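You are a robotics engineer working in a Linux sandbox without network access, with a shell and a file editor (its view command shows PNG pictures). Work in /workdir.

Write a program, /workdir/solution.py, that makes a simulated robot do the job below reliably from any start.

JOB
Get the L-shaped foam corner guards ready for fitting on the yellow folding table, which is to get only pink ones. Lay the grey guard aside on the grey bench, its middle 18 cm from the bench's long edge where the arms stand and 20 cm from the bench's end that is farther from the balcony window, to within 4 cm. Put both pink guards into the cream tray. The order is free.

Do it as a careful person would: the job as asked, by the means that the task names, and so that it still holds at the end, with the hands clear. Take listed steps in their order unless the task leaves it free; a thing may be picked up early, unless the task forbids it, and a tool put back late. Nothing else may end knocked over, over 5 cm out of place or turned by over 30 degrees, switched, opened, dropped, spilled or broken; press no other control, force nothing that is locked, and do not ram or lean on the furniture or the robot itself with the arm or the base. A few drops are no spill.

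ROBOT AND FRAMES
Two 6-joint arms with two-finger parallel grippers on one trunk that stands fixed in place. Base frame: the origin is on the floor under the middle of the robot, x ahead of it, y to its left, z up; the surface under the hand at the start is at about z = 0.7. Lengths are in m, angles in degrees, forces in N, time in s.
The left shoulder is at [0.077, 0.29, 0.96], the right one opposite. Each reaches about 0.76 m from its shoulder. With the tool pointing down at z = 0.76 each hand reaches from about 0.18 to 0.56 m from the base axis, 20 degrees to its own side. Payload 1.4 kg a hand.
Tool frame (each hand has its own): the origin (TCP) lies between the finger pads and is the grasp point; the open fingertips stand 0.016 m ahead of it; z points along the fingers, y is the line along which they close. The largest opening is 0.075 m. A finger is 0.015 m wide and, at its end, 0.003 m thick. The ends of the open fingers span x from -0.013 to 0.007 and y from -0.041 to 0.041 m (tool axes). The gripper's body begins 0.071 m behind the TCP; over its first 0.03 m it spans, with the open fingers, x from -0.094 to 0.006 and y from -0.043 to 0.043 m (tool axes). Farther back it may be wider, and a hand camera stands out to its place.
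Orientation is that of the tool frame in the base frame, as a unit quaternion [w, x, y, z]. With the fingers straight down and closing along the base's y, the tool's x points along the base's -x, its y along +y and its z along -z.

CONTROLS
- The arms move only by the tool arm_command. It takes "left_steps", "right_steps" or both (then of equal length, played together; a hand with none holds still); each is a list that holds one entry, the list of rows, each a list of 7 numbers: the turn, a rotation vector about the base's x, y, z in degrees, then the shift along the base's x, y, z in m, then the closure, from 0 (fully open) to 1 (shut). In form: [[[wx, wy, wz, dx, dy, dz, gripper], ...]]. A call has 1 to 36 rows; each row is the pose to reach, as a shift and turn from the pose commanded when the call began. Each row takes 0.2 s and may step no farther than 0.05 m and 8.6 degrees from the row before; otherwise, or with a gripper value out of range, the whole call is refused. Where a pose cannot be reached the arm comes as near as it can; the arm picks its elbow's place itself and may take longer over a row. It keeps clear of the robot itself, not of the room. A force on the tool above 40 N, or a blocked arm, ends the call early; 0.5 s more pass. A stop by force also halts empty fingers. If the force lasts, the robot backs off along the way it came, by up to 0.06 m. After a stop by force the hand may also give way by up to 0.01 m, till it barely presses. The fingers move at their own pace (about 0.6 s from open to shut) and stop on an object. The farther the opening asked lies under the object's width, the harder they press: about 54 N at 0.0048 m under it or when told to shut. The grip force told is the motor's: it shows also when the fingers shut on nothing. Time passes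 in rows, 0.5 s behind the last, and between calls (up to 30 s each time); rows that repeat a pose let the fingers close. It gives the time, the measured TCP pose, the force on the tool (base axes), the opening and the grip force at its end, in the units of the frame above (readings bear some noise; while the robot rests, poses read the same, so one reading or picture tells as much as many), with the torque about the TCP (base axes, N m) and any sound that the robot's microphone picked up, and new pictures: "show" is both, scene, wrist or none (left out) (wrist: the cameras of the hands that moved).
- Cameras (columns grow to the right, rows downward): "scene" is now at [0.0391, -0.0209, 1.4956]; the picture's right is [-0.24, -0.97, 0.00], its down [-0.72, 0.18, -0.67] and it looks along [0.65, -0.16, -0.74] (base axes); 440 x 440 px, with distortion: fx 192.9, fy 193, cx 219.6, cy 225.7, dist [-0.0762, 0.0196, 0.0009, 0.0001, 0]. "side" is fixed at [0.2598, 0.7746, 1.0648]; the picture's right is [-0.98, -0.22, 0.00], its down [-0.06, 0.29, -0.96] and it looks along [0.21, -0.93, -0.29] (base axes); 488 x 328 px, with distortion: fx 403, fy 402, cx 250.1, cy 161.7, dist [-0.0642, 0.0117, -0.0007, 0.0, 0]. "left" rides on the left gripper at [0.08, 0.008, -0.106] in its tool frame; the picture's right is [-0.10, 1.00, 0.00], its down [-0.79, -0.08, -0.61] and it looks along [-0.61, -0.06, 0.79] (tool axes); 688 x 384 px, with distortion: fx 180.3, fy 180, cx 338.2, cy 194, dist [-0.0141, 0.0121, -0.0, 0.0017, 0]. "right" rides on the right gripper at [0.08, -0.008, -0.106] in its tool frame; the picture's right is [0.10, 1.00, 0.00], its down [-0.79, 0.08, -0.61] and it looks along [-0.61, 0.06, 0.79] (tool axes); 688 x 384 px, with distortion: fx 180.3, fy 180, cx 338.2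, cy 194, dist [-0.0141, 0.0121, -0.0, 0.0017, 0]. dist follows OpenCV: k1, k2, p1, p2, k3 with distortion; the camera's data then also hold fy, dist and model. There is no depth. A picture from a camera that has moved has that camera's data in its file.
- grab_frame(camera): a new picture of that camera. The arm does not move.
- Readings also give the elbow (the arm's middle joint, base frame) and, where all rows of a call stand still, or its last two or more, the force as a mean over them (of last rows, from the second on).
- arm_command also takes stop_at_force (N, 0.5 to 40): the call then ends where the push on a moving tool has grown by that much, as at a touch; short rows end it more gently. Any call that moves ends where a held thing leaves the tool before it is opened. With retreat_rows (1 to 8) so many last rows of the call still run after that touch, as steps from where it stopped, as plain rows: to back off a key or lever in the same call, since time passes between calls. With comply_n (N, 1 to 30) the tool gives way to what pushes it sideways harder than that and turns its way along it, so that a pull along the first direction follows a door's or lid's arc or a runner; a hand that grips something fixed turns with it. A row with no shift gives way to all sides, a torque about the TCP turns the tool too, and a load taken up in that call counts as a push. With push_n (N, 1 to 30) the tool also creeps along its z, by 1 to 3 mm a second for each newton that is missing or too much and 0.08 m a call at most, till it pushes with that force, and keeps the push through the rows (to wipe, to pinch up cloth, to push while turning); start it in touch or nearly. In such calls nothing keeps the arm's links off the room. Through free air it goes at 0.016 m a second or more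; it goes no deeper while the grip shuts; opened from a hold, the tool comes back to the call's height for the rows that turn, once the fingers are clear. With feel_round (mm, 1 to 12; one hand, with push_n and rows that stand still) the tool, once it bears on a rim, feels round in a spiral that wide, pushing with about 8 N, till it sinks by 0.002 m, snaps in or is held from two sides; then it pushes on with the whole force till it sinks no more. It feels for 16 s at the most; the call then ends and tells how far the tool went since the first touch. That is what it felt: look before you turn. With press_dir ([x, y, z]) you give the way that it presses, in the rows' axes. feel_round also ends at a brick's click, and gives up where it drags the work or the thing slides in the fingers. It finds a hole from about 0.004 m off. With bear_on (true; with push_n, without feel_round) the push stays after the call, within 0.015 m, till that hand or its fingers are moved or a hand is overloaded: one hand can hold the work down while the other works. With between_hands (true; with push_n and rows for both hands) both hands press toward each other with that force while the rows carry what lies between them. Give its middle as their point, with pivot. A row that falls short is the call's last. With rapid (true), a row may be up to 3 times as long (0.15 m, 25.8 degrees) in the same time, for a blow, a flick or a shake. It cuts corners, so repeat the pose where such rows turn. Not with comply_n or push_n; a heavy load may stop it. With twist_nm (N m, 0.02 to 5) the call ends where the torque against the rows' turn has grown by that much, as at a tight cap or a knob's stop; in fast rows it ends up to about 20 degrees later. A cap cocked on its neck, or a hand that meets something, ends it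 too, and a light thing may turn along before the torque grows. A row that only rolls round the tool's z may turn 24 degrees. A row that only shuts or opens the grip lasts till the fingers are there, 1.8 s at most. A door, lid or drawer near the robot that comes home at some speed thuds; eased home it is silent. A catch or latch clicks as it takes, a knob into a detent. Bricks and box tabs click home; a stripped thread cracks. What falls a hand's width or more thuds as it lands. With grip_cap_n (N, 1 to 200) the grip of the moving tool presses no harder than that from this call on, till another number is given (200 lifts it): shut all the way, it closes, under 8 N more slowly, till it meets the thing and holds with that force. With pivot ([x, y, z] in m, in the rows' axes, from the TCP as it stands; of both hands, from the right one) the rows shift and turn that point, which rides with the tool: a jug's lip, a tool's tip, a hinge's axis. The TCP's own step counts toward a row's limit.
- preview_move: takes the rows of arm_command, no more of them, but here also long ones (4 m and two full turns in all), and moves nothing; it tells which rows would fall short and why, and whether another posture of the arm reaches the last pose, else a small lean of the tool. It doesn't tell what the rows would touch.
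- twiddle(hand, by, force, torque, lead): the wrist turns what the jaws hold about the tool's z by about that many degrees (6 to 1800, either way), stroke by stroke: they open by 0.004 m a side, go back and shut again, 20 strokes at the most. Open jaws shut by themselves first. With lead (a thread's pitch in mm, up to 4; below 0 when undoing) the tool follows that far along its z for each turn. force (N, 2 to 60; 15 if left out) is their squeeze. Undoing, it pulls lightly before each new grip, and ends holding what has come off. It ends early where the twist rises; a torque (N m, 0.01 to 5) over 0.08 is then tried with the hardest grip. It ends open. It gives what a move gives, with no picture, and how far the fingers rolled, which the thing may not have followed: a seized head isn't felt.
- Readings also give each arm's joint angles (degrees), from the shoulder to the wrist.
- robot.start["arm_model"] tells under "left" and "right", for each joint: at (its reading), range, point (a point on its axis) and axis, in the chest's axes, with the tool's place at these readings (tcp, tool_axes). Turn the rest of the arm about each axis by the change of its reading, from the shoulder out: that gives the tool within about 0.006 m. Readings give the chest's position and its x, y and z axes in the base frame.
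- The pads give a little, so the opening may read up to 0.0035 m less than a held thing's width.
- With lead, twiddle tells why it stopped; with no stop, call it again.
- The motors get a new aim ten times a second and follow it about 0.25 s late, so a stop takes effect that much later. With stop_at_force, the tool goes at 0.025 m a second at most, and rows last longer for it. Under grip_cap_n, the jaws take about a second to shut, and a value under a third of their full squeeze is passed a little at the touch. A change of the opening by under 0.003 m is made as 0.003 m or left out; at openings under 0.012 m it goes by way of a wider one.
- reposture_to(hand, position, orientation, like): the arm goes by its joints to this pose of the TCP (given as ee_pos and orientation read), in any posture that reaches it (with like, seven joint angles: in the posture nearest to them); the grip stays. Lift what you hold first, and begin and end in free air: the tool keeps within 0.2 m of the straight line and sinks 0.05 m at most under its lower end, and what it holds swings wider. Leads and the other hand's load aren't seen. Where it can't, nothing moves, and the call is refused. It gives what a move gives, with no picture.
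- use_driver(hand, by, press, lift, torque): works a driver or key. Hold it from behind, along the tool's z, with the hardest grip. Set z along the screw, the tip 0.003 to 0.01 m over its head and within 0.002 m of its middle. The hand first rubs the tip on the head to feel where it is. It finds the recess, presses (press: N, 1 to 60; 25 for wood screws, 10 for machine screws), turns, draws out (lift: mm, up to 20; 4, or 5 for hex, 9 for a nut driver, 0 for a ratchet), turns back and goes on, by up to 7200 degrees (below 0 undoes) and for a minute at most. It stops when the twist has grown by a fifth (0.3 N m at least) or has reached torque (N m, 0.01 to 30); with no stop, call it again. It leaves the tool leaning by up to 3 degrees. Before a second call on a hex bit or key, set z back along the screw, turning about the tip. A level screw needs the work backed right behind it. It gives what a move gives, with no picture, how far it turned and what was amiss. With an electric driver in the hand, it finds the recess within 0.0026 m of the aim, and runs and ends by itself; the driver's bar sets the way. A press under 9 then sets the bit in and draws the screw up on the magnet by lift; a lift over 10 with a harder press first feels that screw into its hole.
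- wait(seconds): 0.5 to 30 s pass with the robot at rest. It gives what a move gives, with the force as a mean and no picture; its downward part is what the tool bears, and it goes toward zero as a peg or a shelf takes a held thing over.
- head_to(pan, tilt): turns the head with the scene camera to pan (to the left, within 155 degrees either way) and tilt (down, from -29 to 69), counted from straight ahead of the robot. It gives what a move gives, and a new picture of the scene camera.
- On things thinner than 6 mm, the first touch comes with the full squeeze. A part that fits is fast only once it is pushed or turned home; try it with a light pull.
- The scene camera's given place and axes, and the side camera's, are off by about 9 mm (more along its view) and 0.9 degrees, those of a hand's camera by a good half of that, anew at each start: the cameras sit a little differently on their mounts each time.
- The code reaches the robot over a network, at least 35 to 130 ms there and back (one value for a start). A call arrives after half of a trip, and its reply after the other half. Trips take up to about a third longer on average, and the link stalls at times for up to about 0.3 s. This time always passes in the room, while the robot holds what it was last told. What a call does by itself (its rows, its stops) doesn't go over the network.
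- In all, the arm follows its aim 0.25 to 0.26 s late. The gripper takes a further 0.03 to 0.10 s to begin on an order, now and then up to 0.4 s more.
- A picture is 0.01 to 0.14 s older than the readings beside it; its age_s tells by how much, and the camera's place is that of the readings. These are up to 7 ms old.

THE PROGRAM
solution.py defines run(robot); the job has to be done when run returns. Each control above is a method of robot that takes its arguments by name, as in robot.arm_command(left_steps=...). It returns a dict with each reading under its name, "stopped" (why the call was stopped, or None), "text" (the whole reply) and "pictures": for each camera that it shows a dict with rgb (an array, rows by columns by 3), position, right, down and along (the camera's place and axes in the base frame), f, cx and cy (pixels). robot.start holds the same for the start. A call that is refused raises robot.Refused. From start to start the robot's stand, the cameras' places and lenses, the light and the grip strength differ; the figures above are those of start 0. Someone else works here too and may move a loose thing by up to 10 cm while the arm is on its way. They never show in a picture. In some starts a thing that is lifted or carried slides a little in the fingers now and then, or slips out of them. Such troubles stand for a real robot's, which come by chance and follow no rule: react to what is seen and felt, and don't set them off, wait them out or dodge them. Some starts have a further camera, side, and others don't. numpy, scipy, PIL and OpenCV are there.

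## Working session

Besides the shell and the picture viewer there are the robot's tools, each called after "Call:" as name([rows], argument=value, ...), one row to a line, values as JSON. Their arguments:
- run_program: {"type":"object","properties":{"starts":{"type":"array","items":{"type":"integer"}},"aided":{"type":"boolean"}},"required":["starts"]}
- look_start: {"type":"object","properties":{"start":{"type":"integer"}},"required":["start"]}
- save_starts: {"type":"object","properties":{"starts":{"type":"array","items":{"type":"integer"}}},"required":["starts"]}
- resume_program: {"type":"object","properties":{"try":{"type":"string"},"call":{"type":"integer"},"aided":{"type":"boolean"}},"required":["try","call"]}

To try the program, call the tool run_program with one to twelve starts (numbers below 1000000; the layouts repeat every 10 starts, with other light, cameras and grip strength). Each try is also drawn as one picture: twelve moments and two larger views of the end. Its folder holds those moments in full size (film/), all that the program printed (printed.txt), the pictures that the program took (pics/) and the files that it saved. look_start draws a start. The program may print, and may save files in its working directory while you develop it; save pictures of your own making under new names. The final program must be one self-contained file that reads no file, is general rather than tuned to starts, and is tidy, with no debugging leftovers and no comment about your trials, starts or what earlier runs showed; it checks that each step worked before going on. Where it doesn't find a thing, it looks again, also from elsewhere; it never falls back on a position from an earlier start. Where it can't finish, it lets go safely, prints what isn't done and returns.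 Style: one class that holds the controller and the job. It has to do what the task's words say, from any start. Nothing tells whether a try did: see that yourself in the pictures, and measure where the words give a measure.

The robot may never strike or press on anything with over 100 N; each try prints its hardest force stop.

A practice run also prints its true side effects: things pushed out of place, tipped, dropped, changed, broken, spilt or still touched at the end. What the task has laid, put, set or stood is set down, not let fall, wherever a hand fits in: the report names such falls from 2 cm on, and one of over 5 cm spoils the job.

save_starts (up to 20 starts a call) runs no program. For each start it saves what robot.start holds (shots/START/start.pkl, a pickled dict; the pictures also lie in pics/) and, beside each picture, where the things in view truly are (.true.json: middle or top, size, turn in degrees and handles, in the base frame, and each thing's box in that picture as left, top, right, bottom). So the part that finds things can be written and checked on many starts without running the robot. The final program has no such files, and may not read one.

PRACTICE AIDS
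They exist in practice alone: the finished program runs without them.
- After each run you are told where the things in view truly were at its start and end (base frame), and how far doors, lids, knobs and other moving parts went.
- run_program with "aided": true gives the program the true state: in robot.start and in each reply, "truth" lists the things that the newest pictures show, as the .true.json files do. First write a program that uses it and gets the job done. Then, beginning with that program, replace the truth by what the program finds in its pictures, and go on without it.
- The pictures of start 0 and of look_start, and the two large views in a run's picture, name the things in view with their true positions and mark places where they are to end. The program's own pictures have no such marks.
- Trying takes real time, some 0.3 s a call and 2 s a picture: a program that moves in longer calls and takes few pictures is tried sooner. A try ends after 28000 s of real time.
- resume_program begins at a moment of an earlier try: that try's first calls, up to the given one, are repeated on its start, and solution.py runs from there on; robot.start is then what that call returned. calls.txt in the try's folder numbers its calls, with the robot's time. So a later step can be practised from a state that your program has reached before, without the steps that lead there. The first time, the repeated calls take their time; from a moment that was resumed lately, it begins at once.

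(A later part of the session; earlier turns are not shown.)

Call:
run_program(starts=[1,2,3,4,5,6,7,8,9,10,11,12], aided=true)

```text
start 1: the program ran to its end; ended at 131 s after 59 calls; force stops 0; side effects: none; picture: runs/009_start1/film.png
truly, at the start (base frame, m): spare corner guard middle [0.562, -0.08, 0.719], turned -90.0 degrees; grey bench top [0.515, 0.105, 0.7], turned -90.0 degrees; corner guard middle [0.542, 0.12, 0.717], turned -90.0 degrees; guard tray middle [0.54, -0.08, 0.717], turned -90.0 degrees; corner guard middle [0.562, 0.28, 0.717], turned -90.0 degrees
truly, at the end (base frame, m): spare corner guard middle [0.549, -0.295, 0.717], turned -88.0 degrees; grey bench top [0.515, 0.105, 0.7], turned -90.0 degrees; corner guard middle [0.495, -0.045, 0.719], turned -135.0 degrees; guard tray middle [0.54, -0.08, 0.717], turned -90.0 degrees; corner guard middle [0.564, -0.102, 0.719], turned -91.0 degrees
truly, parts that move: inner table legs turns from 0 (shut) to 60 (open) degrees: -0 at the start, -0 to -0 on the way, -0 at the end
Done: the grey guard lies aside and both pink guards are in the tray.

start 2: the program ran to its end; ended at 136 s after 64 calls; force stops 0; side effects: none; picture: runs/009_start2/film.png
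truly, at the start (base frame, m): spare corner guard middle [0.512, -0.13, 0.719], turned -90.0 degrees; grey bench top [0.465, 0.055, 0.7], turned -90.0 degrees; corner guard middle [0.492, 0.07, 0.717], turned -90.0 degrees; guard tray middle [0.49, -0.13, 0.717], turned -90.0 degrees; corner guard middle [0.512, 0.23, 0.717], turned -90.0 degrees
truly, at the end (base frame, m): spare corner guard middle [0.497, -0.353, 0.717], turned -91.0 degrees; grey bench top [0.465, 0.055, 0.7], turned -90.0 degrees; corner guard middle [0.45, -0.075, 0.719], turned -138.0 degrees; guard tray middle [0.483, -0.124, 0.717], turned -88.0 degrees; corner guard middle [0.518, -0.15, 0.719], turned -100.0 degrees
truly, parts that move: spray bottle trigger turns from 0 (shut) to 20 (open) degrees: -0 at the start, -0 to -0 on the way, -0 at the end; inner table legs turns from 0 (shut) to 60 (open) degrees: -0 at the start, -0 to -0 on the way, -0 at the end
Done: the grey guard lies aside and both pink guards are in the tray.

start 3: the program ran to its end; ended at 134 s after 59 calls; force stops 0; side effects: none; picture: runs/009_start3/film.png
truly, at the start (base frame, m): spare corner guard middle [0.512, -0.08, 0.719], turned -90.0 degrees; grey bench top [0.465, 0.105, 0.7], turned -90.0 degrees; corner guard middle [0.492, 0.12, 0.717], turned -90.0 degrees; guard tray middle [0.49, -0.08, 0.717], turned -90.0 degrees; corner guard middle [0.512, 0.28, 0.717], turned -90.0 degrees
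truly, at the end (base frame, m): spare corner guard middle [0.501, -0.296, 0.717], turned -89.0 degrees; grey bench top [0.465, 0.105, 0.7], turned -90.0 degrees; corner guard middle [0.456, -0.032, 0.719], turned -139.0 degrees; guard tray middle [0.49, -0.08, 0.717], turned -90.0 degrees; corner guard middle [0.516, -0.1, 0.719], turned -90.0 degrees
truly, parts that move: spray bottle trigger turns from 0 (shut) to 20 (open) degrees: -0 at the start, -0 to -0 on the way, -0 at the end; inner table legs turns from 0 (shut) to 60 (open) degrees: -0 at the start, -0 to -0 on the way, -0 at the end
Done: the grey guard lies aside and both pink guards are in the tray.

start 4: the program ran to its end; ended at 135 s after 60 calls; force stops 0; side effects: none; picture: runs/009_start4/film.png
truly, at the start (base frame, m): spare corner guard middle [0.562, -0.08, 0.719], turned -90.0 degrees; grey bench top [0.515, 0.105, 0.7], turned -90.0 degrees; corner guard middle [0.542, 0.12, 0.717], turned -90.0 degrees; guard tray middle [0.54, -0.08, 0.717], turned -90.0 degrees; corner guard middle [0.562, 0.28, 0.717], turned -90.0 degrees
truly, at the end (base frame, m): spare corner guard middle [0.543, -0.303, 0.717], turned -88.0 degrees; grey bench top [0.515, 0.105, 0.7], turned -90.0 degrees; corner guard middle [0.496, -0.04, 0.719], turned -131.0 degrees; guard tray middle [0.54, -0.08, 0.717], turned -90.0 degrees; corner guard middle [0.569, -0.101, 0.719], turned -91.0 degrees
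truly, parts that move: spray bottle trigger turns from 0 (shut) to 20 (open) degrees: -0 at the start, -0 to -0 on the way, -0 at the end
Done: the grey guard lies aside and both pink guards are in the tray.

start 5: the program ran to its end; ended at 138 s after 62 calls; force stops 0; side effects: none; picture: runs/009_start5/film.png
truly, at the start (base frame, m): spare corner guard middle [0.512, -0.13, 0.719], turned -90.0 degrees; grey bench top [0.465, 0.055, 0.7], turned -90.0 degrees; corner guard middle [0.492, 0.07, 0.717], turned -90.0 degrees; guard tray middle [0.49, -0.13, 0.717], turned -90.0 degrees; corner guard middle [0.512, 0.23, 0.717], turned -90.0 degrees
truly, at the end (base frame, m): spare corner guard middle [0.501, -0.342, 0.717], turned -82.0 degrees; grey bench top [0.465, 0.055, 0.7], turned -90.0 degrees; corner guard middle [0.457, -0.082, 0.719], turned -140.0 degrees; guard tray middle [0.49, -0.13, 0.717], turned -90.0 degrees; corner guard middle [0.517, -0.15, 0.719], turned -89.0 degrees
truly, parts that move: inner table legs turns from 0 (shut) to 60 (open) degrees: -0 at the start, -0 to -0 on the way, -0 at the end
Done: the grey guard lies aside and both pink guards are in the tray.

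start 6: the program ran to its end; ended at 134 s after 57 calls; force stops 0; side effects: none; picture: runs/009_start6/film.png
truly, at the start (base frame, m): spare corner guard middle [0.512, -0.08, 0.719], turned -90.0 degrees; grey bench top [0.465, 0.105, 0.7], turned -90.0 degrees; corner guard middle [0.492, 0.12, 0.717], turned -90.0 degrees; guard tray middle [0.49, -0.08, 0.717], turned -90.0 degrees; corner guard middle [0.512, 0.28, 0.717], turned -90.0 degrees
truly, at the end (base frame, m): spare corner guard middle [0.494, -0.3, 0.717], turned -83.0 degrees; grey bench top [0.465, 0.105, 0.7], turned -90.0 degrees; corner guard middle [0.46, -0.122, 0.719], turned -134.0 degrees; guard tray middle [0.501, -0.082, 0.717], turned -91.0 degrees; corner guard middle [0.452, -0.026, 0.719], turned -128.0 degrees
Done: the grey guard lies aside and both pink guards are in the tray.

start 7: the program ran to its end; ended at 132 s after 58 calls; force stops 0; side effects: none; picture: runs/009_start7/film.png
truly, at the start (base frame, m): spare corner guard middle [0.562, -0.08, 0.719], turned -90.0 degrees; grey bench top [0.515, 0.105, 0.7], turned -90.0 degrees; corner guard middle [0.542, 0.12, 0.717], turned -90.0 degrees; guard tray middle [0.54, -0.08, 0.717], turned -90.0 degrees; corner guard middle [0.562, 0.28, 0.717], turned -90.0 degrees
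truly, at the end (base frame, m): spare corner guard middle [0.55, -0.303, 0.717], turned -88.0 degrees; grey bench top [0.515, 0.105, 0.7], turned -90.0 degrees; corner guard middle [0.498, -0.043, 0.719], turned -132.0 degrees; guard tray middle [0.54, -0.08, 0.717], turned -90.0 degrees; corner guard middle [0.567, -0.104, 0.719], turned -90.0 degrees
truly, parts that move: spray bottle trigger turns from 0 (shut) to 20 (open) degrees: -0 at the start, -0 to -0 on the way, -0 at the end; inner table legs turns from 0 (shut) to 60 (open) degrees: -0 at the start, -0 to -0 on the way, -0 at the end
Done: the grey guard lies aside and both pink guards are in the tray.

start 8: the program ran to its end; ended at 133 s after 60 calls; force stops 0; side effects: none; picture: runs/009_start8/film.png
truly, at the start (base frame, m): spare corner guard middle [0.512, -0.13, 0.719], turned -90.0 degrees; grey bench top [0.465, 0.055, 0.7], turned -90.0 degrees; corner guard middle [0.492, 0.07, 0.717], turned -90.0 degrees; guard tray middle [0.49, -0.13, 0.717], turned -90.0 degrees; corner guard middle [0.512, 0.23, 0.717], turned -90.0 degrees
truly, at the end (base frame, m): spare corner guard middle [0.505, -0.348, 0.717], turned -90.0 degrees; grey bench top [0.465, 0.055, 0.7], turned -90.0 degrees; corner guard middle [0.454, -0.079, 0.719], turned -135.0 degrees; guard tray middle [0.484, -0.13, 0.717], turned -90.0 degrees; corner guard middle [0.508, -0.15, 0.719], turned -94.0 degrees
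truly, parts that move: spray bottle trigger turns from 0 (shut) to 20 (open) degrees: -0 at the start, -0 to -0 on the way, -0 at the end; inner table legs turns from 0 (shut) to 60 (open) degrees: -0 at the start, -0 to -0 on the way, -0 at the end
Done: the grey guard lies aside and both pink guards are in the tray.

start 9: the program ran to its end; ended at 129 s after 59 calls; force stops 0; side effects: none; picture: runs/009_start9/film.png
truly, at the start (base frame, m): spare corner guard middle [0.512, -0.13, 0.719], turned -90.0 degrees; grey bench top [0.465, 0.055, 0.7], turned -90.0 degrees; corner guard middle [0.492, 0.07, 0.717], turned -90.0 degrees; guard tray middle [0.49, -0.13, 0.717], turned -90.0 degrees; corner guard middle [0.512, 0.23, 0.717], turned -90.0 degrees
truly, at the end (base frame, m): spare corner guard middle [0.505, -0.342, 0.717], turned -88.0 degrees; grey bench top [0.465, 0.055, 0.7], turned -90.0 degrees; corner guard middle [0.455, -0.091, 0.719], turned -123.0 degrees; guard tray middle [0.49, -0.13, 0.717], turned -90.0 degrees; corner guard middle [0.52, -0.15, 0.719], turned -91.0 degrees
truly, parts that move: spray bottle trigger turns from 0 (shut) to 20 (open) degrees: -0 at the start, -0 to -0 on the way, -0 at the end; inner table legs turns from 0 (shut) to 60 (open) degrees: -0 at the start, -0 to -0 on the way, -0 at the end; outer table legs turns from 0 (shut) to 120 (open) degrees: -0 at the start, -0 to -0 on the way, -0 at the end
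Done: the grey guard lies aside and both pink guards are in the tray.

start 10: the program ran to its end; ended at 131 s after 60 calls; force stops 0; side effects: none; picture: runs/009_start10/film.png
truly, at the start (base frame, m): spare corner guard middle [0.512, -0.08, 0.719], turned -90.0 degrees; grey bench top [0.465, 0.105, 0.7], turned -90.0 degrees; corner guard middle [0.492, 0.12, 0.717], turned -90.0 degrees; guard tray middle [0.49, -0.08, 0.717], turned -90.0 degrees; corner guard middle [0.512, 0.28, 0.717], turned -90.0 degrees
truly, at the end (base frame, m): spare corner guard middle [0.501, -0.307, 0.717], turned -95.0 degrees; grey bench top [0.465, 0.105, 0.7], turned -90.0 degrees; corner guard middle [0.46, -0.027, 0.719], turned -141.0 degrees; guard tray middle [0.491, -0.079, 0.717], turned -90.0 degrees; corner guard middle [0.516, -0.105, 0.719], turned -90.0 degrees
truly, parts that move: spray bottle trigger turns from 0 (shut) to 20 (open) degrees: -0 at the start, -0 to -0 on the way, -0 at the end; inner table legs turns from 0 (shut) to 60 (open) degrees: -0 at the start, -0 to -0 on the way, -0 at the end
Done: the grey guard lies aside and both pink guards are in the tray.

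start 11: the program ran to its end; ended at 134 s after 60 calls; force stops 0; side effects: none; picture: runs/009_start11/film.png
truly, at the start (base frame, m): spare corner guard middle [0.562, -0.08, 0.719], turned -90.0 degrees; grey bench top [0.515, 0.105, 0.7], turned -90.0 degrees; corner guard middle [0.542, 0.12, 0.717], turned -90.0 degrees; guard tray middle [0.54, -0.08, 0.717], turned -90.0 degrees; corner guard middle [0.562, 0.28, 0.717], turned -90.0 degrees
truly, at the end (base frame, m): spare corner guard middle [0.55, -0.293, 0.717], turned -86.0 degrees; grey bench top [0.515, 0.105, 0.7], turned -90.0 degrees; corner guard middle [0.498, -0.043, 0.719], turned -131.0 degrees; guard tray middle [0.542, -0.081, 0.717], turned -90.0 degrees; corner guard middle [0.572, -0.101, 0.719], turned -90.0 degrees
truly, parts that move: inner table legs turns from 0 (shut) to 60 (open) degrees: -0 at the start, -0 to -0 on the way, -0 at the end
Done: the grey guard lies aside and both pink guards are in the tray.

start 12: the program ran to its end; ended at 138 s after 63 calls; force stops 0; side effects: none; picture: runs/009_start12/film.png
truly, at the start (base frame, m): spare corner guard middle [0.512, -0.13, 0.719], turned -90.0 degrees; grey bench top [0.465, 0.055, 0.7], turned -90.0 degrees; corner guard middle [0.492, 0.07, 0.717], turned -90.0 degrees; guard tray middle [0.49, -0.13, 0.717], turned -90.0 degrees; corner guard middle [0.512, 0.23, 0.717], turned -90.0 degrees
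truly, at the end (base frame, m): spare corner guard middle [0.496, -0.352, 0.717], turned -92.0 degrees; grey bench top [0.465, 0.055, 0.7], turned -90.0 degrees; corner guard middle [0.462, -0.074, 0.719], turned -139.0 degrees; guard tray middle [0.493, -0.126, 0.717], turned -90.0 degrees; corner guard middle [0.519, -0.147, 0.719], turned -87.0 degrees
truly, parts that move: spray bottle trigger turns from 0 (shut) to 20 (open) degrees: -0 at the start, -0 to -0 on the way, -0 at the end; inner table legs turns from 0 (shut) to 60 (open) degrees: -0 at the start, -0 to -0 on the way, -0 at the end
Done: the grey guard lies aside and both pink guards are in the tray.
```

```bash
cd /workdir && for s in 1 2 3 4 5 6 7 8 9 10 11 12; do echo "== $s"; grep -E "next_move|stopped|slipped True|-> None|calibrate \[" runs/009_start$s/debug.txt | grep -v TEXT | cut -c1-170; done
```

```text
== 1
      > next_move (grey, [0.5722 -0.0857 2.2], (right, 1, 0, 0.524), [0.5565 -0.3074 0.2])
      > calibrate [ 2.8 -0.8 -1.6]
      > next_move (pink, [0.5409 0.1262 0.6], (left, 1, 0, 0.524), [0.4966 -0.0339 314.8])
      > calibrate [ 3.1 -0.2 -1.7]
      > next_move (pink, [0.5587 0.2812 0.7], (left, 1, 0, 0.262), [0.4504 0.1037 0.2])
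      > next_move (pink, [0.4486 0.1033 8.1], (right, 1, 0, 0.524), [0.5608 -0.1024 -0.1])
      > next_move None
== 2
      > next_move (grey, [0.5098 -0.1217 0.9], (right, -1, 0, 0.175), [0.4932 -0.3393 -0.3])
      > calibrate [ 6.6  1.2 -7.9]
      > next_move (pink, [0.4908 0.0699 0.4], (left, -1, 0, 0.524), [0.4582 -0.0767 314.8])
      > calibrate [ 1.1 -1.2  2.9]
      > next_move (pink, [0.5175 0.2287 0.7], (left, 1, 0, 0.175), [0.4215 0.0539 -0.3])
      > next_move (pink, [0.4155 0.0595 13.4], (right, -1, 0, 0.262), [0.5129 -0.1511 -0.1])
      > next_move None
== 3
      > next_move (grey, [0.5140 -0.0737 1.0], (right, -1, 0, 0.262), [0.4988 -0.2926 -0.1])
      > calibrate [ 3.2  5.5 -2.3]
      > next_move (pink, [0.4974 0.1238 0.5], (left, -1, 0, 0.349), [0.4616 -0.0277 315.0])
      > calibrate [ 9.4  5.8 -5.3]
      > next_move (pink, [0.5104 0.2836 1.8], (left, 1, 0, 0.175), [0.4158 0.1280 -0.1])
      > next_move (pink, [0.4207 0.1219 0.4], (right, 1, 0, 0.524), [0.5146 -0.1051 -0.0])
      > next_move None
== 4
      > next_move (grey, [0.5734 -0.0865 0.2], (right, 1, 0, 0.524), [0.5558 -0.3079 -0.3])
      > calibrate [ 2.5 -0.7 -6.8]
      > next_move (pink, [0.5437 0.1201 0.2], (left, 1, 0, 0.524), [0.4970 -0.0405 314.7])
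      > calibrate [-1.1  9.4  3.9]
      > next_move (pink, [0.5644 0.2820 -1.0], (left, 1, 0, 0.349), [0.4531 0.1039 -0.3])
      > next_move (pink, [0.4478 0.0974 4.9], (right, 1, 0, 0.524), [0.5599 -0.1045 -0.6])
      > next_move None
== 5
      > next_move (grey, [0.5087 -0.1318 0.3], (right, 1, 0, 0.175), [0.4928 -0.3538 -0.2])
      > calibrate [6.8 0.1 1.3]
      > next_move (pink, [0.4936 0.0798 0.5], (left, -1, 0, 0.524), [0.4580 -0.0741 315.1])
      > calibrate [-0.6 -1.2  5.9]
      > next_move (pink, [0.5149 0.2246 -1.2], (left, 1, 0, 0.175), [0.4320 0.0463 -0.1])
      > next_move (pink, [0.4333 0.0565 4.9], (right, 1, 0, 0.349), [0.5122 -0.1524 0.2])
      > next_move None
== 6
      > next_move (grey, [0.5182 -0.0672 -0.4], (right, 1, 0, 0.349), [0.5032 -0.2848 -0.1])
      > calibrate [-2.9 -0.1  4.6]
      > next_move (pink, [0.4890 0.1196 0.2], (left, -1, 0, 0.349), [0.4561 -0.0327 314.5])
      > calibrate [5.4 2.2 2.4]
 27   62.8 carry/transfer        left   [ 0.4518 -0.066   0.7966] [-1.3, 1.4, 0.9] 0.0 0.2 stopped in row 8 (left hand): the held thing left the tool; the commanded pose 
      > transfer slipped True
      > next_move (pink, [0.4882 -0.0554 310.6], (right, 1, 0, 0.349), [0.4518 -0.1295 314.5])
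      > next_move (pink, [0.5102 0.2842 0.2], (left, -1, 0, 0.349), [0.4558 -0.0339 314.6])
      > next_move None
== 7
      > next_move (grey, [0.5654 -0.0767 1.3], (right, 1, 0, 0.524), [0.5517 -0.2996 0.4])
      > calibrate [-3.6 -3.3  0.7]
      > next_move (pink, [0.5412 0.1227 1.4], (left, 1, 0, 0.524), [0.4949 -0.0395 315.5])
      > calibrate [ 6.7  2.7 -1.9]
      > next_move (pink, [0.5662 0.2824 1.8], (left, 1, 0, 0.349), [0.4578 0.1010 0.4])
      > next_move (pink, [0.4627 0.0947 -0.5], (right, 1, 0, 0.524), [0.5697 -0.1027 0.9])
      > next_move None
== 8
      > next_move (grey, [0.5269 -0.1315 1.2], (right, -1, 0, 0.175), [0.5124 -0.3525 0.2])
      > calibrate [-1.  -1.1  7.2]
      > next_move (pink, [0.4925 0.0741 -0.1], (left, -1, 0, 0.524), [0.4589 -0.0770 315.4])
      > calibrate [2.6 1.9 6.7]
      > next_move (pink, [0.5102 0.2277 0.5], (left, 1, 0, 0.175), [0.4168 0.0504 0.2])
      > next_move (pink, [0.4258 0.0496 3.2], (right, -1, 0, 0.175), [0.5121 -0.1536 0.8])
      > next_move None
== 9
      > next_move (grey, [0.5085 -0.1251 1.6], (right, -1, 0, 0.175), [0.4949 -0.3425 0.1])
      > calibrate [ 0.7  0.7 -1.8]
      > next_move (pink, [0.5010 0.0773 0.6], (left, -1, 0, 0.524), [0.4612 -0.0844 330.1])
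      > calibrate [ 0.  -0.8 -5.1]
      > next_move (pink, [0.5165 0.2262 0.7], (left, 1, 0, 0.175), [0.4220 0.0511 0.1])
      > next_move (pink, [0.4238 0.0581 18.2], (right, -1, 0, 0.349), [0.5138 -0.1602 15.3])
      > next_move None
== 10
      > next_move (grey, [0.5039 -0.0684 0.4], (right, -1, 0, 0.175), [0.4919 -0.2885 0.6])
      > calibrate [-6.8 -5.6 10.7]
      > next_move (pink, [0.4831 0.1215 -0.2], (left, -1, 0, 0.349), [0.4502 -0.0290 315.4])
      > calibrate [ 2.5 -0.8 -2.2]
      > next_move (pink, [0.5149 0.2718 0.0], (left, 1, 0, 0.175), [0.4231 0.0928 0.6])
      > next_move (pink, [0.4355 0.1174 17.2], (right, 1, 0, 0.524), [0.5262 -0.1004 0.5])
      > next_move None
== 11
      > next_move (grey, [0.5759 -0.0768 1.4], (right, 1, 0, 0.524), [0.5627 -0.2969 0.5])
      > calibrate [-1.5  1.6  9.2]
      > next_move (pink, [0.5443 0.1256 -0.1], (left, 1, 0, 0.524), [0.5013 -0.0370 315.2])
      > calibrate [-3.5  1.8  4.2]
      > next_move (pink, [0.5585 0.2806 1.4], (left, 1, 0, 0.262), [0.4498 0.1029 0.4])
      > next_move (pink, [0.4497 0.0985 11.3], (right, 1, 0, 0.524), [0.5622 -0.1070 0.2])
      > next_move None
== 12
      > next_move (grey, [0.5148 -0.1152 -0.3], (right, -1, 0, 0.175), [0.5019 -0.3310 0.3])
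      > calibrate [ 1.2 -7.6 -1.5]
      > next_move (pink, [0.4891 0.0695 -0.2], (left, -1, 0, 0.524), [0.4589 -0.0759 316.3])
      > calibrate [-4.   2.5  0.5]
      > next_move (pink, [0.5166 0.2275 -0.1], (left, 1, 0, 0.175), [0.4225 0.0546 0.3])
      > next_move (pink, [0.4252 0.0591 15.6], (right, 1, 0, 0.349), [0.5195 -0.1495 1.3])
      > next_move None
```

```bash
cd /workdir && for s in 2 6; do echo "== $s"; grep -vE "spot |> scan" runs/009_start$s/debug.txt | cut -c1-150 | sed -n 22,200p; done
```

```text
== 2
 13   29.8 lower/transfer        right  [ 0.5091 -0.3766  0.7698] [-4.4, 0.1, 0.5] 0.0204 6.4 
 14   31.4 lower/transfer        right  [ 0.5148 -0.3759  0.731 ] [-2.5, 0.1, 3.6] 0.0204 5.9 
 15   32.4 lower/transfer        right  [ 0.5121 -0.3754  0.7206] [0.4, -1.0, 2.5] 0.0207 6.4 
 16   33.8 set_gap/let_go        right  [ 0.5085 -0.3749  0.719 ] [-1.8, -0.7, 2.0] 0.0456 0.0 
 17   35.4 raise_hand/let_go     right  [ 0.4976 -0.3723  0.7728] [-0.3, 0.3, -2.5] 0.0456 0.1 
      > transfer slipped False
 18   38.2 park/survey           right  [ 0.2211 -0.5486  0.9452] [-0.7, 1.0, -1.4] 0.0456 0.0 
 19   39.3 head_to {'pan': -8, 'tilt': 55}
      truth spare corner guard [0.497, -0.353, 0.717] -1.0 90
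      truth corner guard [0.492, 0.07, 0.717] 0.0 90
      truth guard tray [0.492, -0.127, 0.717] 0.0 0
      truth corner guard [0.512, 0.23, 0.717] 0.0 90
      > survey bench [0.4620 0.0559 -0.3] tray [0.4881 -0.1268 -0.2] grey [0.4937 -0.3529 -1.1] pinks ([0.4908 0.0699 0.4], [0.5113 0.2292 1.2]) offse
      > next_move (pink, [0.4908 0.0699 0.4], (left, -1, 0, 0.524), [0.4582 -0.0767 314.8])
 20   46.0 calibrate/transfer    left   [0.4074 0.1013 0.8994] [-3.8, 3.0, -0.3] 0.066 0.0 
      > calibrate [ 1.1 -1.2  2.9]
 21   48.4 approach/transfer     left   [0.4566 0.0693 0.8438] [-4.4, 1.6, -0.7] 0.066 0.1 
 22   49.6 approach/transfer     left   [0.4827 0.0547 0.8061] [-5.6, 1.9, 0.8] 0.066 0.2 
      > sight_guard guess [0.4908 0.0699 0.4] -> ([0.4965 0.0677 -3.1], 0.003)
 23   51.6 approach/transfer     left   [0.5074 0.0426 0.7634] [-2.5, 0.0, 1.4] 0.066 0.0 
      > sight_guard guess [0.4965 0.0677 -3.1] -> ([0.4957 0.0681 -3.0], 0.003)
 24   53.3 pick/transfer         left   [0.5074 0.0418 0.7285] [0.7, -0.5, 1.7] 0.066 0.0 
 25   54.3 pick/transfer         left   [0.5055 0.0418 0.7249] [0.2, -0.5, 2.2] 0.066 0.0 
 26   58.2 set_gap/pick          left   [0.5044 0.0429 0.7219] [0.3, 0.1, -0.3] 0.0275 4.2 
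 27   59.6 carry/transfer        left   [0.502  0.0452 0.7822] [-0.2, -0.3, -1.4] 0.0258 5.5 
 28   61.8 carry/transfer        left   [ 0.4553 -0.1032  0.7947] [-2.7, 3.1, 0.5] 0.0258 5.0 
      > sight_tray guess [0.4929 -0.1287 -0.2] -> [0.4909 -0.1362 -2.2]
 29   63.4 lower/transfer        left   [ 0.4516 -0.1078  0.764 ] [-5.7, 5.9, -0.1] 0.0258 4.7 
 30   64.8 lower/transfer        left   [ 0.452  -0.1118  0.7286] [-0.5, 0.3, 1.8] 0.0258 4.8 
 31   66.2 set_gap/let_go        left   [ 0.4516 -0.1111  0.7273] [-3.4, 3.4, 0.6] 0.0456 0.0 
 32   67.8 raise_hand/let_go     left   [ 0.448  -0.108   0.7806] [1.6, -0.5, -1.0] 0.0456 0.0 
      > transfer slipped False
 33   73.4 park/survey           left   [0.2192 0.5488 0.9524] [-1.9, -4.7, -1.7] 0.0456 0.1 
 34   74.5 head_to {'pan': -8, 'tilt': 55}
      truth spare corner guard [0.497, -0.353, 0.717] -1.0 90
      truth corner guard [0.46, -0.077, 0.719] -49.0 90
      truth guard tray [0.492, -0.127, 0.717] 0.0 0
      truth corner guard [0.512, 0.23, 0.717] 0.0 90
      > survey bench [0.4665 0.0536 -0.3] tray [0.4927 -0.1290 -0.1] grey [0.4979 -0.3546 -2.6] pinks ([0.5175 0.2287 0.7], [0.4633 -0.0808 310.2]) of
      > next_move (pink, [0.5175 0.2287 0.7], (left, 1, 0, 0.175), [0.4215 0.0539 -0.3])
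 35   79.8 approach/transfer     left   [0.4814 0.2583 0.8442] [-9.5, 1.9, -0.3] 0.0656 0.1 
 36   81.0 approach/transfer     left   [0.5059 0.2569 0.806 ] [-7.4, 2.6, 1.0] 0.0656 0.1 
      > sight_guard guess [0.5175 0.2287 0.7] -> ([0.5120 0.2266 -2.0], 0.000)
 37   82.8 approach/transfer     left   [0.5224 0.252  0.7615] [-5.3, 0.9, 0.9] 0.0656 0.0 
      > sight_guard guess [0.5120 0.2266 -2.0] -> ([0.5103 0.2268 -2.1], 0.000)
 38   84.5 pick/transfer         left   [0.5277 0.2514 0.7256] [0.9, 0.3, 2.5] 0.0656 0.0 
 39   85.5 pick/transfer         left   [0.5212 0.2519 0.7183] [5.1, -0.8, 0.9] 0.0656 0.0 
 40   89.4 set_gap/pick          left   [0.5201 0.2509 0.7179] [2.6, 0.4, 0.0] 0.0272 8.0 
 41   91.5 carry/transfer        left   [0.5174 0.2531 0.7803] [4.9, -0.4, -1.7] 0.0224 4.4 
 42   93.9 carry/transfer        left   [0.4232 0.0795 0.7798] [0.6, -0.5, -1.4] 0.0211 5.1 
 43   95.1 lower/transfer        left   [0.4269 0.0769 0.7723] [-3.5, 2.8, 0.7] 0.0211 4.7 
 44   96.7 lower/transfer        left   [0.4347 0.0765 0.7327] [-0.3, 1.6, 3.5] 0.0214 5.5 
 45   97.7 lower/transfer        left   [0.4318 0.0769 0.7239] [4.9, 0.2, 3.3] 0.0214 5.6 
 46   99.1 set_gap/let_go        left   [0.423  0.0752 0.7195] [-1.2, 1.8, 2.5] 0.0462 0.1 
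 47  100.7 raise_hand/let_go     left   [0.4114 0.0794 0.7735] [1.2, 0.2, -1.7] 0.0462 0.0 
      > transfer slipped False
 48  104.1 park/survey           left   [0.217  0.5456 0.95  ] [-2.1, -3.2, -0.6] 0.0462 0.1 
 49  105.2 head_to {'pan': -8, 'tilt': 55}
      truth spare corner guard [0.497, -0.353, 0.717] -1.0 90
      truth corner guard [0.46, -0.077, 0.719] -49.0 90
      truth guard tray [0.492, -0.127, 0.717] 0.0 0
      truth corner guard [0.417, 0.063, 0.717] 12.0 90
      > survey bench [0.4618 0.0520 -0.3] tray [0.4879 -0.1311 -0.1] grey [0.4935 -0.3575 -2.3] pinks ([0.4155 0.0595 13.4], [0.4561 -0.0827 313.8]) o
      > next_move (pink, [0.4155 0.0595 13.4], (right, -1, 0, 0.262), [0.5129 -0.1511 -0.1])
 50  110.7 approach/transfer     right  [0.3916 0.0048 0.8446] [-6.7, -7.1, 0.0] 0.0656 0.1 
 51  111.9 approach/transfer     right  [0.414  0.0236 0.8075] [-3.9, -4.1, 0.8] 0.0656 0.1 
      > sight_guard guess [0.4155 0.0595 13.4] -> ([0.4178 0.0563 10.3], -0.002)
 52  113.8 approach/transfer     right  [0.4334 0.0359 0.757 ] [-5.0, -4.6, 0.2] 0.0656 0.1 
      > sight_guard guess [0.4178 0.0563 10.3] -> ([0.4200 0.0571 9.8], -0.001)
 53  115.5 pick/transfer         right  [0.4378 0.0357 0.7253] [-1.8, -1.9, 2.1] 0.0656 0.0 
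 54  116.5 pick/transfer         right  [0.4359 0.0346 0.721 ] [-0.7, 0.2, 1.0] 0.0656 0.2 
 55  119.9 set_gap/pick          right  [0.4348 0.0317 0.7173] [1.4, 2.4, -0.3] 0.0286 5.0 
 56  121.3 carry/transfer        right  [0.4321 0.0313 0.7795] [-0.5, 0.3, -1.4] 0.0252 4.3 
 57  124.1 carry/transfer        right  [ 0.5255 -0.181   0.782 ] [-3.3, 0.1, -0.5] 0.0207 6.1 
      > sight_tray guess [0.4924 -0.1335 -0.1] -> [0.4929 -0.1280 -0.7]
 58  125.6 lower/transfer        right  [ 0.5297 -0.1741  0.7684] [-5.8, -1.8, 0.6] 0.0207 5.8 
 59  127.2 lower/transfer        right  [ 0.5368 -0.1715  0.7301] [-1.2, -2.1, 3.0] 0.0207 5.2 
 60  128.2 lower/transfer        right  [ 0.5308 -0.1735  0.7176] [2.6, -0.5, 3.8] 0.0207 5.5 
 61  129.6 set_gap/let_go        right  [ 0.5328 -0.1715  0.7183] [2.0, 0.8, 2.3] 0.0459 0.0 
 62  131.2 raise_hand/let_go     right  [ 0.5154 -0.1765  0.7676] [0.3, -0.3, -1.6] 0.0459 0.2 
      > transfer slipped False
 63  134.6 park/survey           right  [ 0.2174 -0.5497  0.9507] [-2.3, 2.6, -1.4] 0.0459 0.0 
 64  135.7 head_to {'pan': -8, 'tilt': 55}
      truth spare corner guard [0.497, -0.353, 0.717] -1.0 90
      truth corner guard [0.45, -0.075, 0.719] -48.0 90
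      truth guard tray [0.483, -0.124, 0.717] 2.0 0
      truth corner guard [0.518, -0.15, 0.719] -10.0 90
      > survey bench [0.4641 0.0475 -0.3] tray [0.4825 -0.1312 2.0] grey [0.4958 -0.3611 -1.0] pinks ([0.4519 -0.0838 313.2], [0.5192 -0.1589 -8.4]) o
      > next_move None
== 6
 13   28.9 lower/transfer        right  [ 0.5075 -0.2739  0.7751] [0.4, -0.4, 2.0] 0.0242 4.3 
 14   30.5 lower/transfer        right  [ 0.5025 -0.2751  0.7216] [0.3, 1.3, 1.2] 0.0242 4.7 
 15   31.9 set_gap/let_go        right  [ 0.5025 -0.2747  0.7216] [-0.1, -0.2, 1.5] 0.0462 0.0 
 16   33.4 raise_hand/let_go     right  [ 0.4957 -0.2757  0.7784] [-0.4, 1.3, -1.9] 0.0462 0.0 
      > transfer slipped False
 17   37.6 park/survey           right  [ 0.2205 -0.5477  0.9492] [-0.9, 3.3, -1.3] 0.0462 0.0 
 18   38.7 head_to {'pan': -8, 'tilt': 55}
      truth spare corner guard [0.494, -0.3, 0.717] 7.0 90
      truth corner guard [0.492, 0.12, 0.717] 0.0 90
      truth guard tray [0.492, -0.082, 0.717] 0.0 0
      truth corner guard [0.512, 0.28, 0.717] 0.0 90
      > survey bench [0.4597 0.1050 -0.1] tray [0.4856 -0.0830 -0.5] grey [0.4887 -0.3003 6.6] pinks ([0.4890 0.1196 0.2], [0.5098 0.2804 0.4]) offset
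      > next_move (pink, [0.4890 0.1196 0.2], (left, -1, 0, 0.349), [0.4561 -0.0327 314.5])
 19   45.3 calibrate/transfer    left   [0.4056 0.1003 0.9013] [-1.9, 2.7, -0.9] 0.066 0.1 
      > calibrate [5.4 2.2 2.4]
 20   47.8 approach/transfer     left   [0.4534 0.1151 0.8438] [-5.1, 1.6, -0.6] 0.066 0.2 
 21   49.0 approach/transfer     left   [0.4793 0.1031 0.8045] [-5.2, 2.3, 0.7] 0.066 0.1 
      > sight_guard guess [0.4890 0.1196 0.2] -> ([0.4959 0.1125 0.7], 0.008)
 22   50.8 approach/transfer     left   [0.5091 0.0881 0.7682] [-6.8, 3.6, 0.9] 0.066 0.0 
      > sight_guard guess [0.4959 0.1125 0.7] -> ([0.4940 0.1108 0.0], 0.006)
 23   52.5 pick/transfer         left   [0.5076 0.0847 0.7315] [-0.2, -0.2, 2.2] 0.066 0.2 
 24   53.5 pick/transfer         left   [0.5047 0.0855 0.7273] [-0.3, 0.1, 2.0] 0.066 0.0 
 25   57.6 set_gap/pick          left   [0.5033 0.0864 0.7246] [-2.4, 1.4, 1.9] 0.0264 3.2 
 26   59.4 carry/transfer        left   [0.5016 0.0884 0.782 ] [-0.2, -0.3, -2.5] 0.024 4.7 
 27   62.8 carry/transfer        left   [ 0.4518 -0.066   0.7966] [-1.3, 1.4, 0.9] 0.0 0.2 stopped in row 8 (left hand): the held thing left the tool;
     TEXT ['stopped in row 8 (left hand): the held thing left the tool; the commanded pose is now the measured one']
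 28   64.3 set_gap/let_go        left   [ 0.4517 -0.066   0.7967] [0.0, -0.2, -0.1] 0.0458 0.1 
      > transfer slipped True
 29   69.7 park/survey           left   [0.2202 0.5496 0.951 ] [-1.6, -3.1, -1.0] 0.0458 0.0 
 30   70.8 head_to {'pan': -8, 'tilt': 55}
      truth spare corner guard [0.494, -0.3, 0.717] 7.0 90
      truth corner guard [0.484, -0.045, 0.719] -51.0 90
      truth guard tray [0.492, -0.082, 0.717] 0.0 0
      truth corner guard [0.512, 0.28, 0.717] 0.0 90
      > survey bench [0.4664 0.0987 -0.1] tray [0.4922 -0.0898 -0.5] grey [0.4955 -0.3071 6.8] pinks ([0.5164 0.2739 0.2], [0.4882 -0.0554 310.6]) off
      > next_move (pink, [0.4882 -0.0554 310.6], (right, 1, 0, 0.349), [0.4518 -0.1295 314.5])
 31   77.5 approach/transfer     right  [ 0.4693 -0.0713  0.845 ] [-5.4, -3.0, 0.2] 0.0662 0.1 
 32   78.7 approach/transfer     right  [ 0.4943 -0.0567  0.8049] [-5.2, -3.9, 1.6] 0.0662 0.0 
      > sight_guard guess [0.4882 -0.0554 310.6] -> ([0.4820 -0.0450 307.2], 0.002)
 33   80.5 approach/transfer     right  [ 0.5124 -0.0375  0.7642] [2.3, 0.6, 0.0] 0.0662 0.2 
      > sight_guard guess [0.4820 -0.0450 307.2] -> ([0.4814 -0.0421 307.1], 0.002)
 34   82.2 pick/transfer         right  [ 0.5104 -0.0363  0.7256] [0.4, -0.4, 1.7] 0.0662 0.1 
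 35   86.1 set_gap/pick          right  [ 0.5088 -0.0369  0.7208] [1.1, 0.3, 0.2] 0.0262 3.9 
 36   88.0 carry/transfer        right  [ 0.5068 -0.0376  0.7809] [0.8, -0.5, -1.4] 0.0238 4.9 
 37   89.5 carry/transfer        right  [ 0.4695 -0.1044  0.7834] [4.3, 2.8, -0.9] 0.0238 5.4 
      > sight_tray guess [0.4854 -0.0765 -0.5] -> [0.4912 -0.0805 -3.5]
 38   90.9 lower/transfer        right  [ 0.4748 -0.1077  0.7733] [-5.0, -2.7, 1.6] 0.0238 4.8 
 39   92.5 lower/transfer        right  [ 0.4777 -0.1078  0.7252] [2.4, 1.9, 0.7] 0.0238 5.3 
 40   93.9 set_gap/let_go        right  [ 0.4772 -0.1084  0.7239] [-1.5, 0.4, 1.7] 0.0458 0.1 
 41   95.4 raise_hand/let_go     right  [ 0.4724 -0.1112  0.7832] [5.9, 3.1, -3.1] 0.0458 0.2 
      > transfer slipped False
 42   98.8 park/survey           right  [ 0.2189 -0.5445  0.9475] [-3.0, 6.6, -3.5] 0.0458 0.1 
 43   99.9 head_to {'pan': -8, 'tilt': 55}
      truth spare corner guard [0.494, -0.3, 0.717] 7.0 90
      truth corner guard [0.452, -0.122, 0.719] -44.0 90
      truth guard tray [0.492, -0.082, 0.717] 0.0 0
      truth corner guard [0.512, 0.28, 0.717] 0.0 90
      > survey bench [0.4600 0.1097 -0.1] tray [0.4855 -0.0791 -0.4] grey [0.4892 -0.2967 6.6] pinks ([0.5102 0.2842 0.2], [0.4465 -0.1222 318.8]) off
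      > next_move (pink, [0.5102 0.2842 0.2], (left, -1, 0, 0.349), [0.4558 -0.0339 314.6])
 44  106.3 approach/transfer     left   [0.4717 0.2652 0.8441] [-4.9, 1.6, -0.2] 0.0658 0.0 
 45  107.4 approach/transfer     left   [0.4987 0.2627 0.8055] [-6.7, 1.1, 0.6] 0.0658 0.1 
      > sight_guard guess [0.5102 0.2842 0.2] -> ([0.5172 0.2790 -0.1], 0.005)
 46  109.3 approach/transfer     left   [0.5292 0.2541 0.7657] [-5.7, 0.8, 2.0] 0.0658 0.1 
      > sight_guard guess [0.5172 0.2790 -0.1] -> ([0.5155 0.2782 -0.4], 0.004)
 47  111.0 pick/transfer         left   [0.5305 0.2532 0.7289] [0.5, 0.2, 0.9] 0.0658 0.1 
 48  111.9 pick/transfer         left   [0.5243 0.2526 0.7218] [-1.7, 1.0, 2.6] 0.0658 0.1 
 49  115.9 set_gap/pick          left   [0.525  0.2518 0.7219] [1.3, 0.1, 0.5] 0.0272 3.9 
 50  117.7 carry/transfer        left   [0.5215 0.2533 0.783 ] [2.9, 0.2, -2.5] 0.0248 4.1 
 51  121.3 carry/transfer        left   [ 0.4513 -0.0652  0.7947] [-11.2, 8.2, 0.6] 0.0238 5.0 
      > sight_tray guess [0.4908 -0.0852 -0.4] -> [0.4904 -0.0938 0.8]
 52  122.9 lower/transfer        left   [ 0.4496 -0.0733  0.7675] [-2.0, 2.5, 1.3] 0.0238 5.3 
 53  124.3 lower/transfer        left   [ 0.4519 -0.0767  0.7282] [-3.5, 3.7, 2.9] 0.0236 5.1 
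 54  125.7 set_gap/let_go        left   [ 0.4516 -0.0771  0.7286] [-2.4, 2.7, 2.3] 0.0456 0.1 
 55  127.3 raise_hand/let_go     left   [ 0.4466 -0.0722  0.7792] [0.2, -0.3, -2.0] 0.0456 0.1 
      > transfer slipped False
 56  132.7 park/survey           left   [0.2183 0.5475 0.9493] [-2.2, -3.4, -1.7] 0.0456 0.0 
 57  133.7 head_to {'pan': -8, 'tilt': 55}
      truth spare corner guard [0.494, -0.3, 0.717] 7.0 90
      truth corner guard [0.46, -0.122, 0.719] -44.0 90
      truth guard tray [0.501, -0.082, 0.717] -1.0 0
      truth corner guard [0.452, -0.026, 0.719] -38.0 90
      > survey bench [0.4675 0.1031 -0.1] tray [0.5050 -0.0859 -1.7] grey [0.4969 -0.3025 6.5] pinks ([0.4569 -0.0297 325.0], [0.4633 -0.1270 315.9]) 
      > next_move None
```

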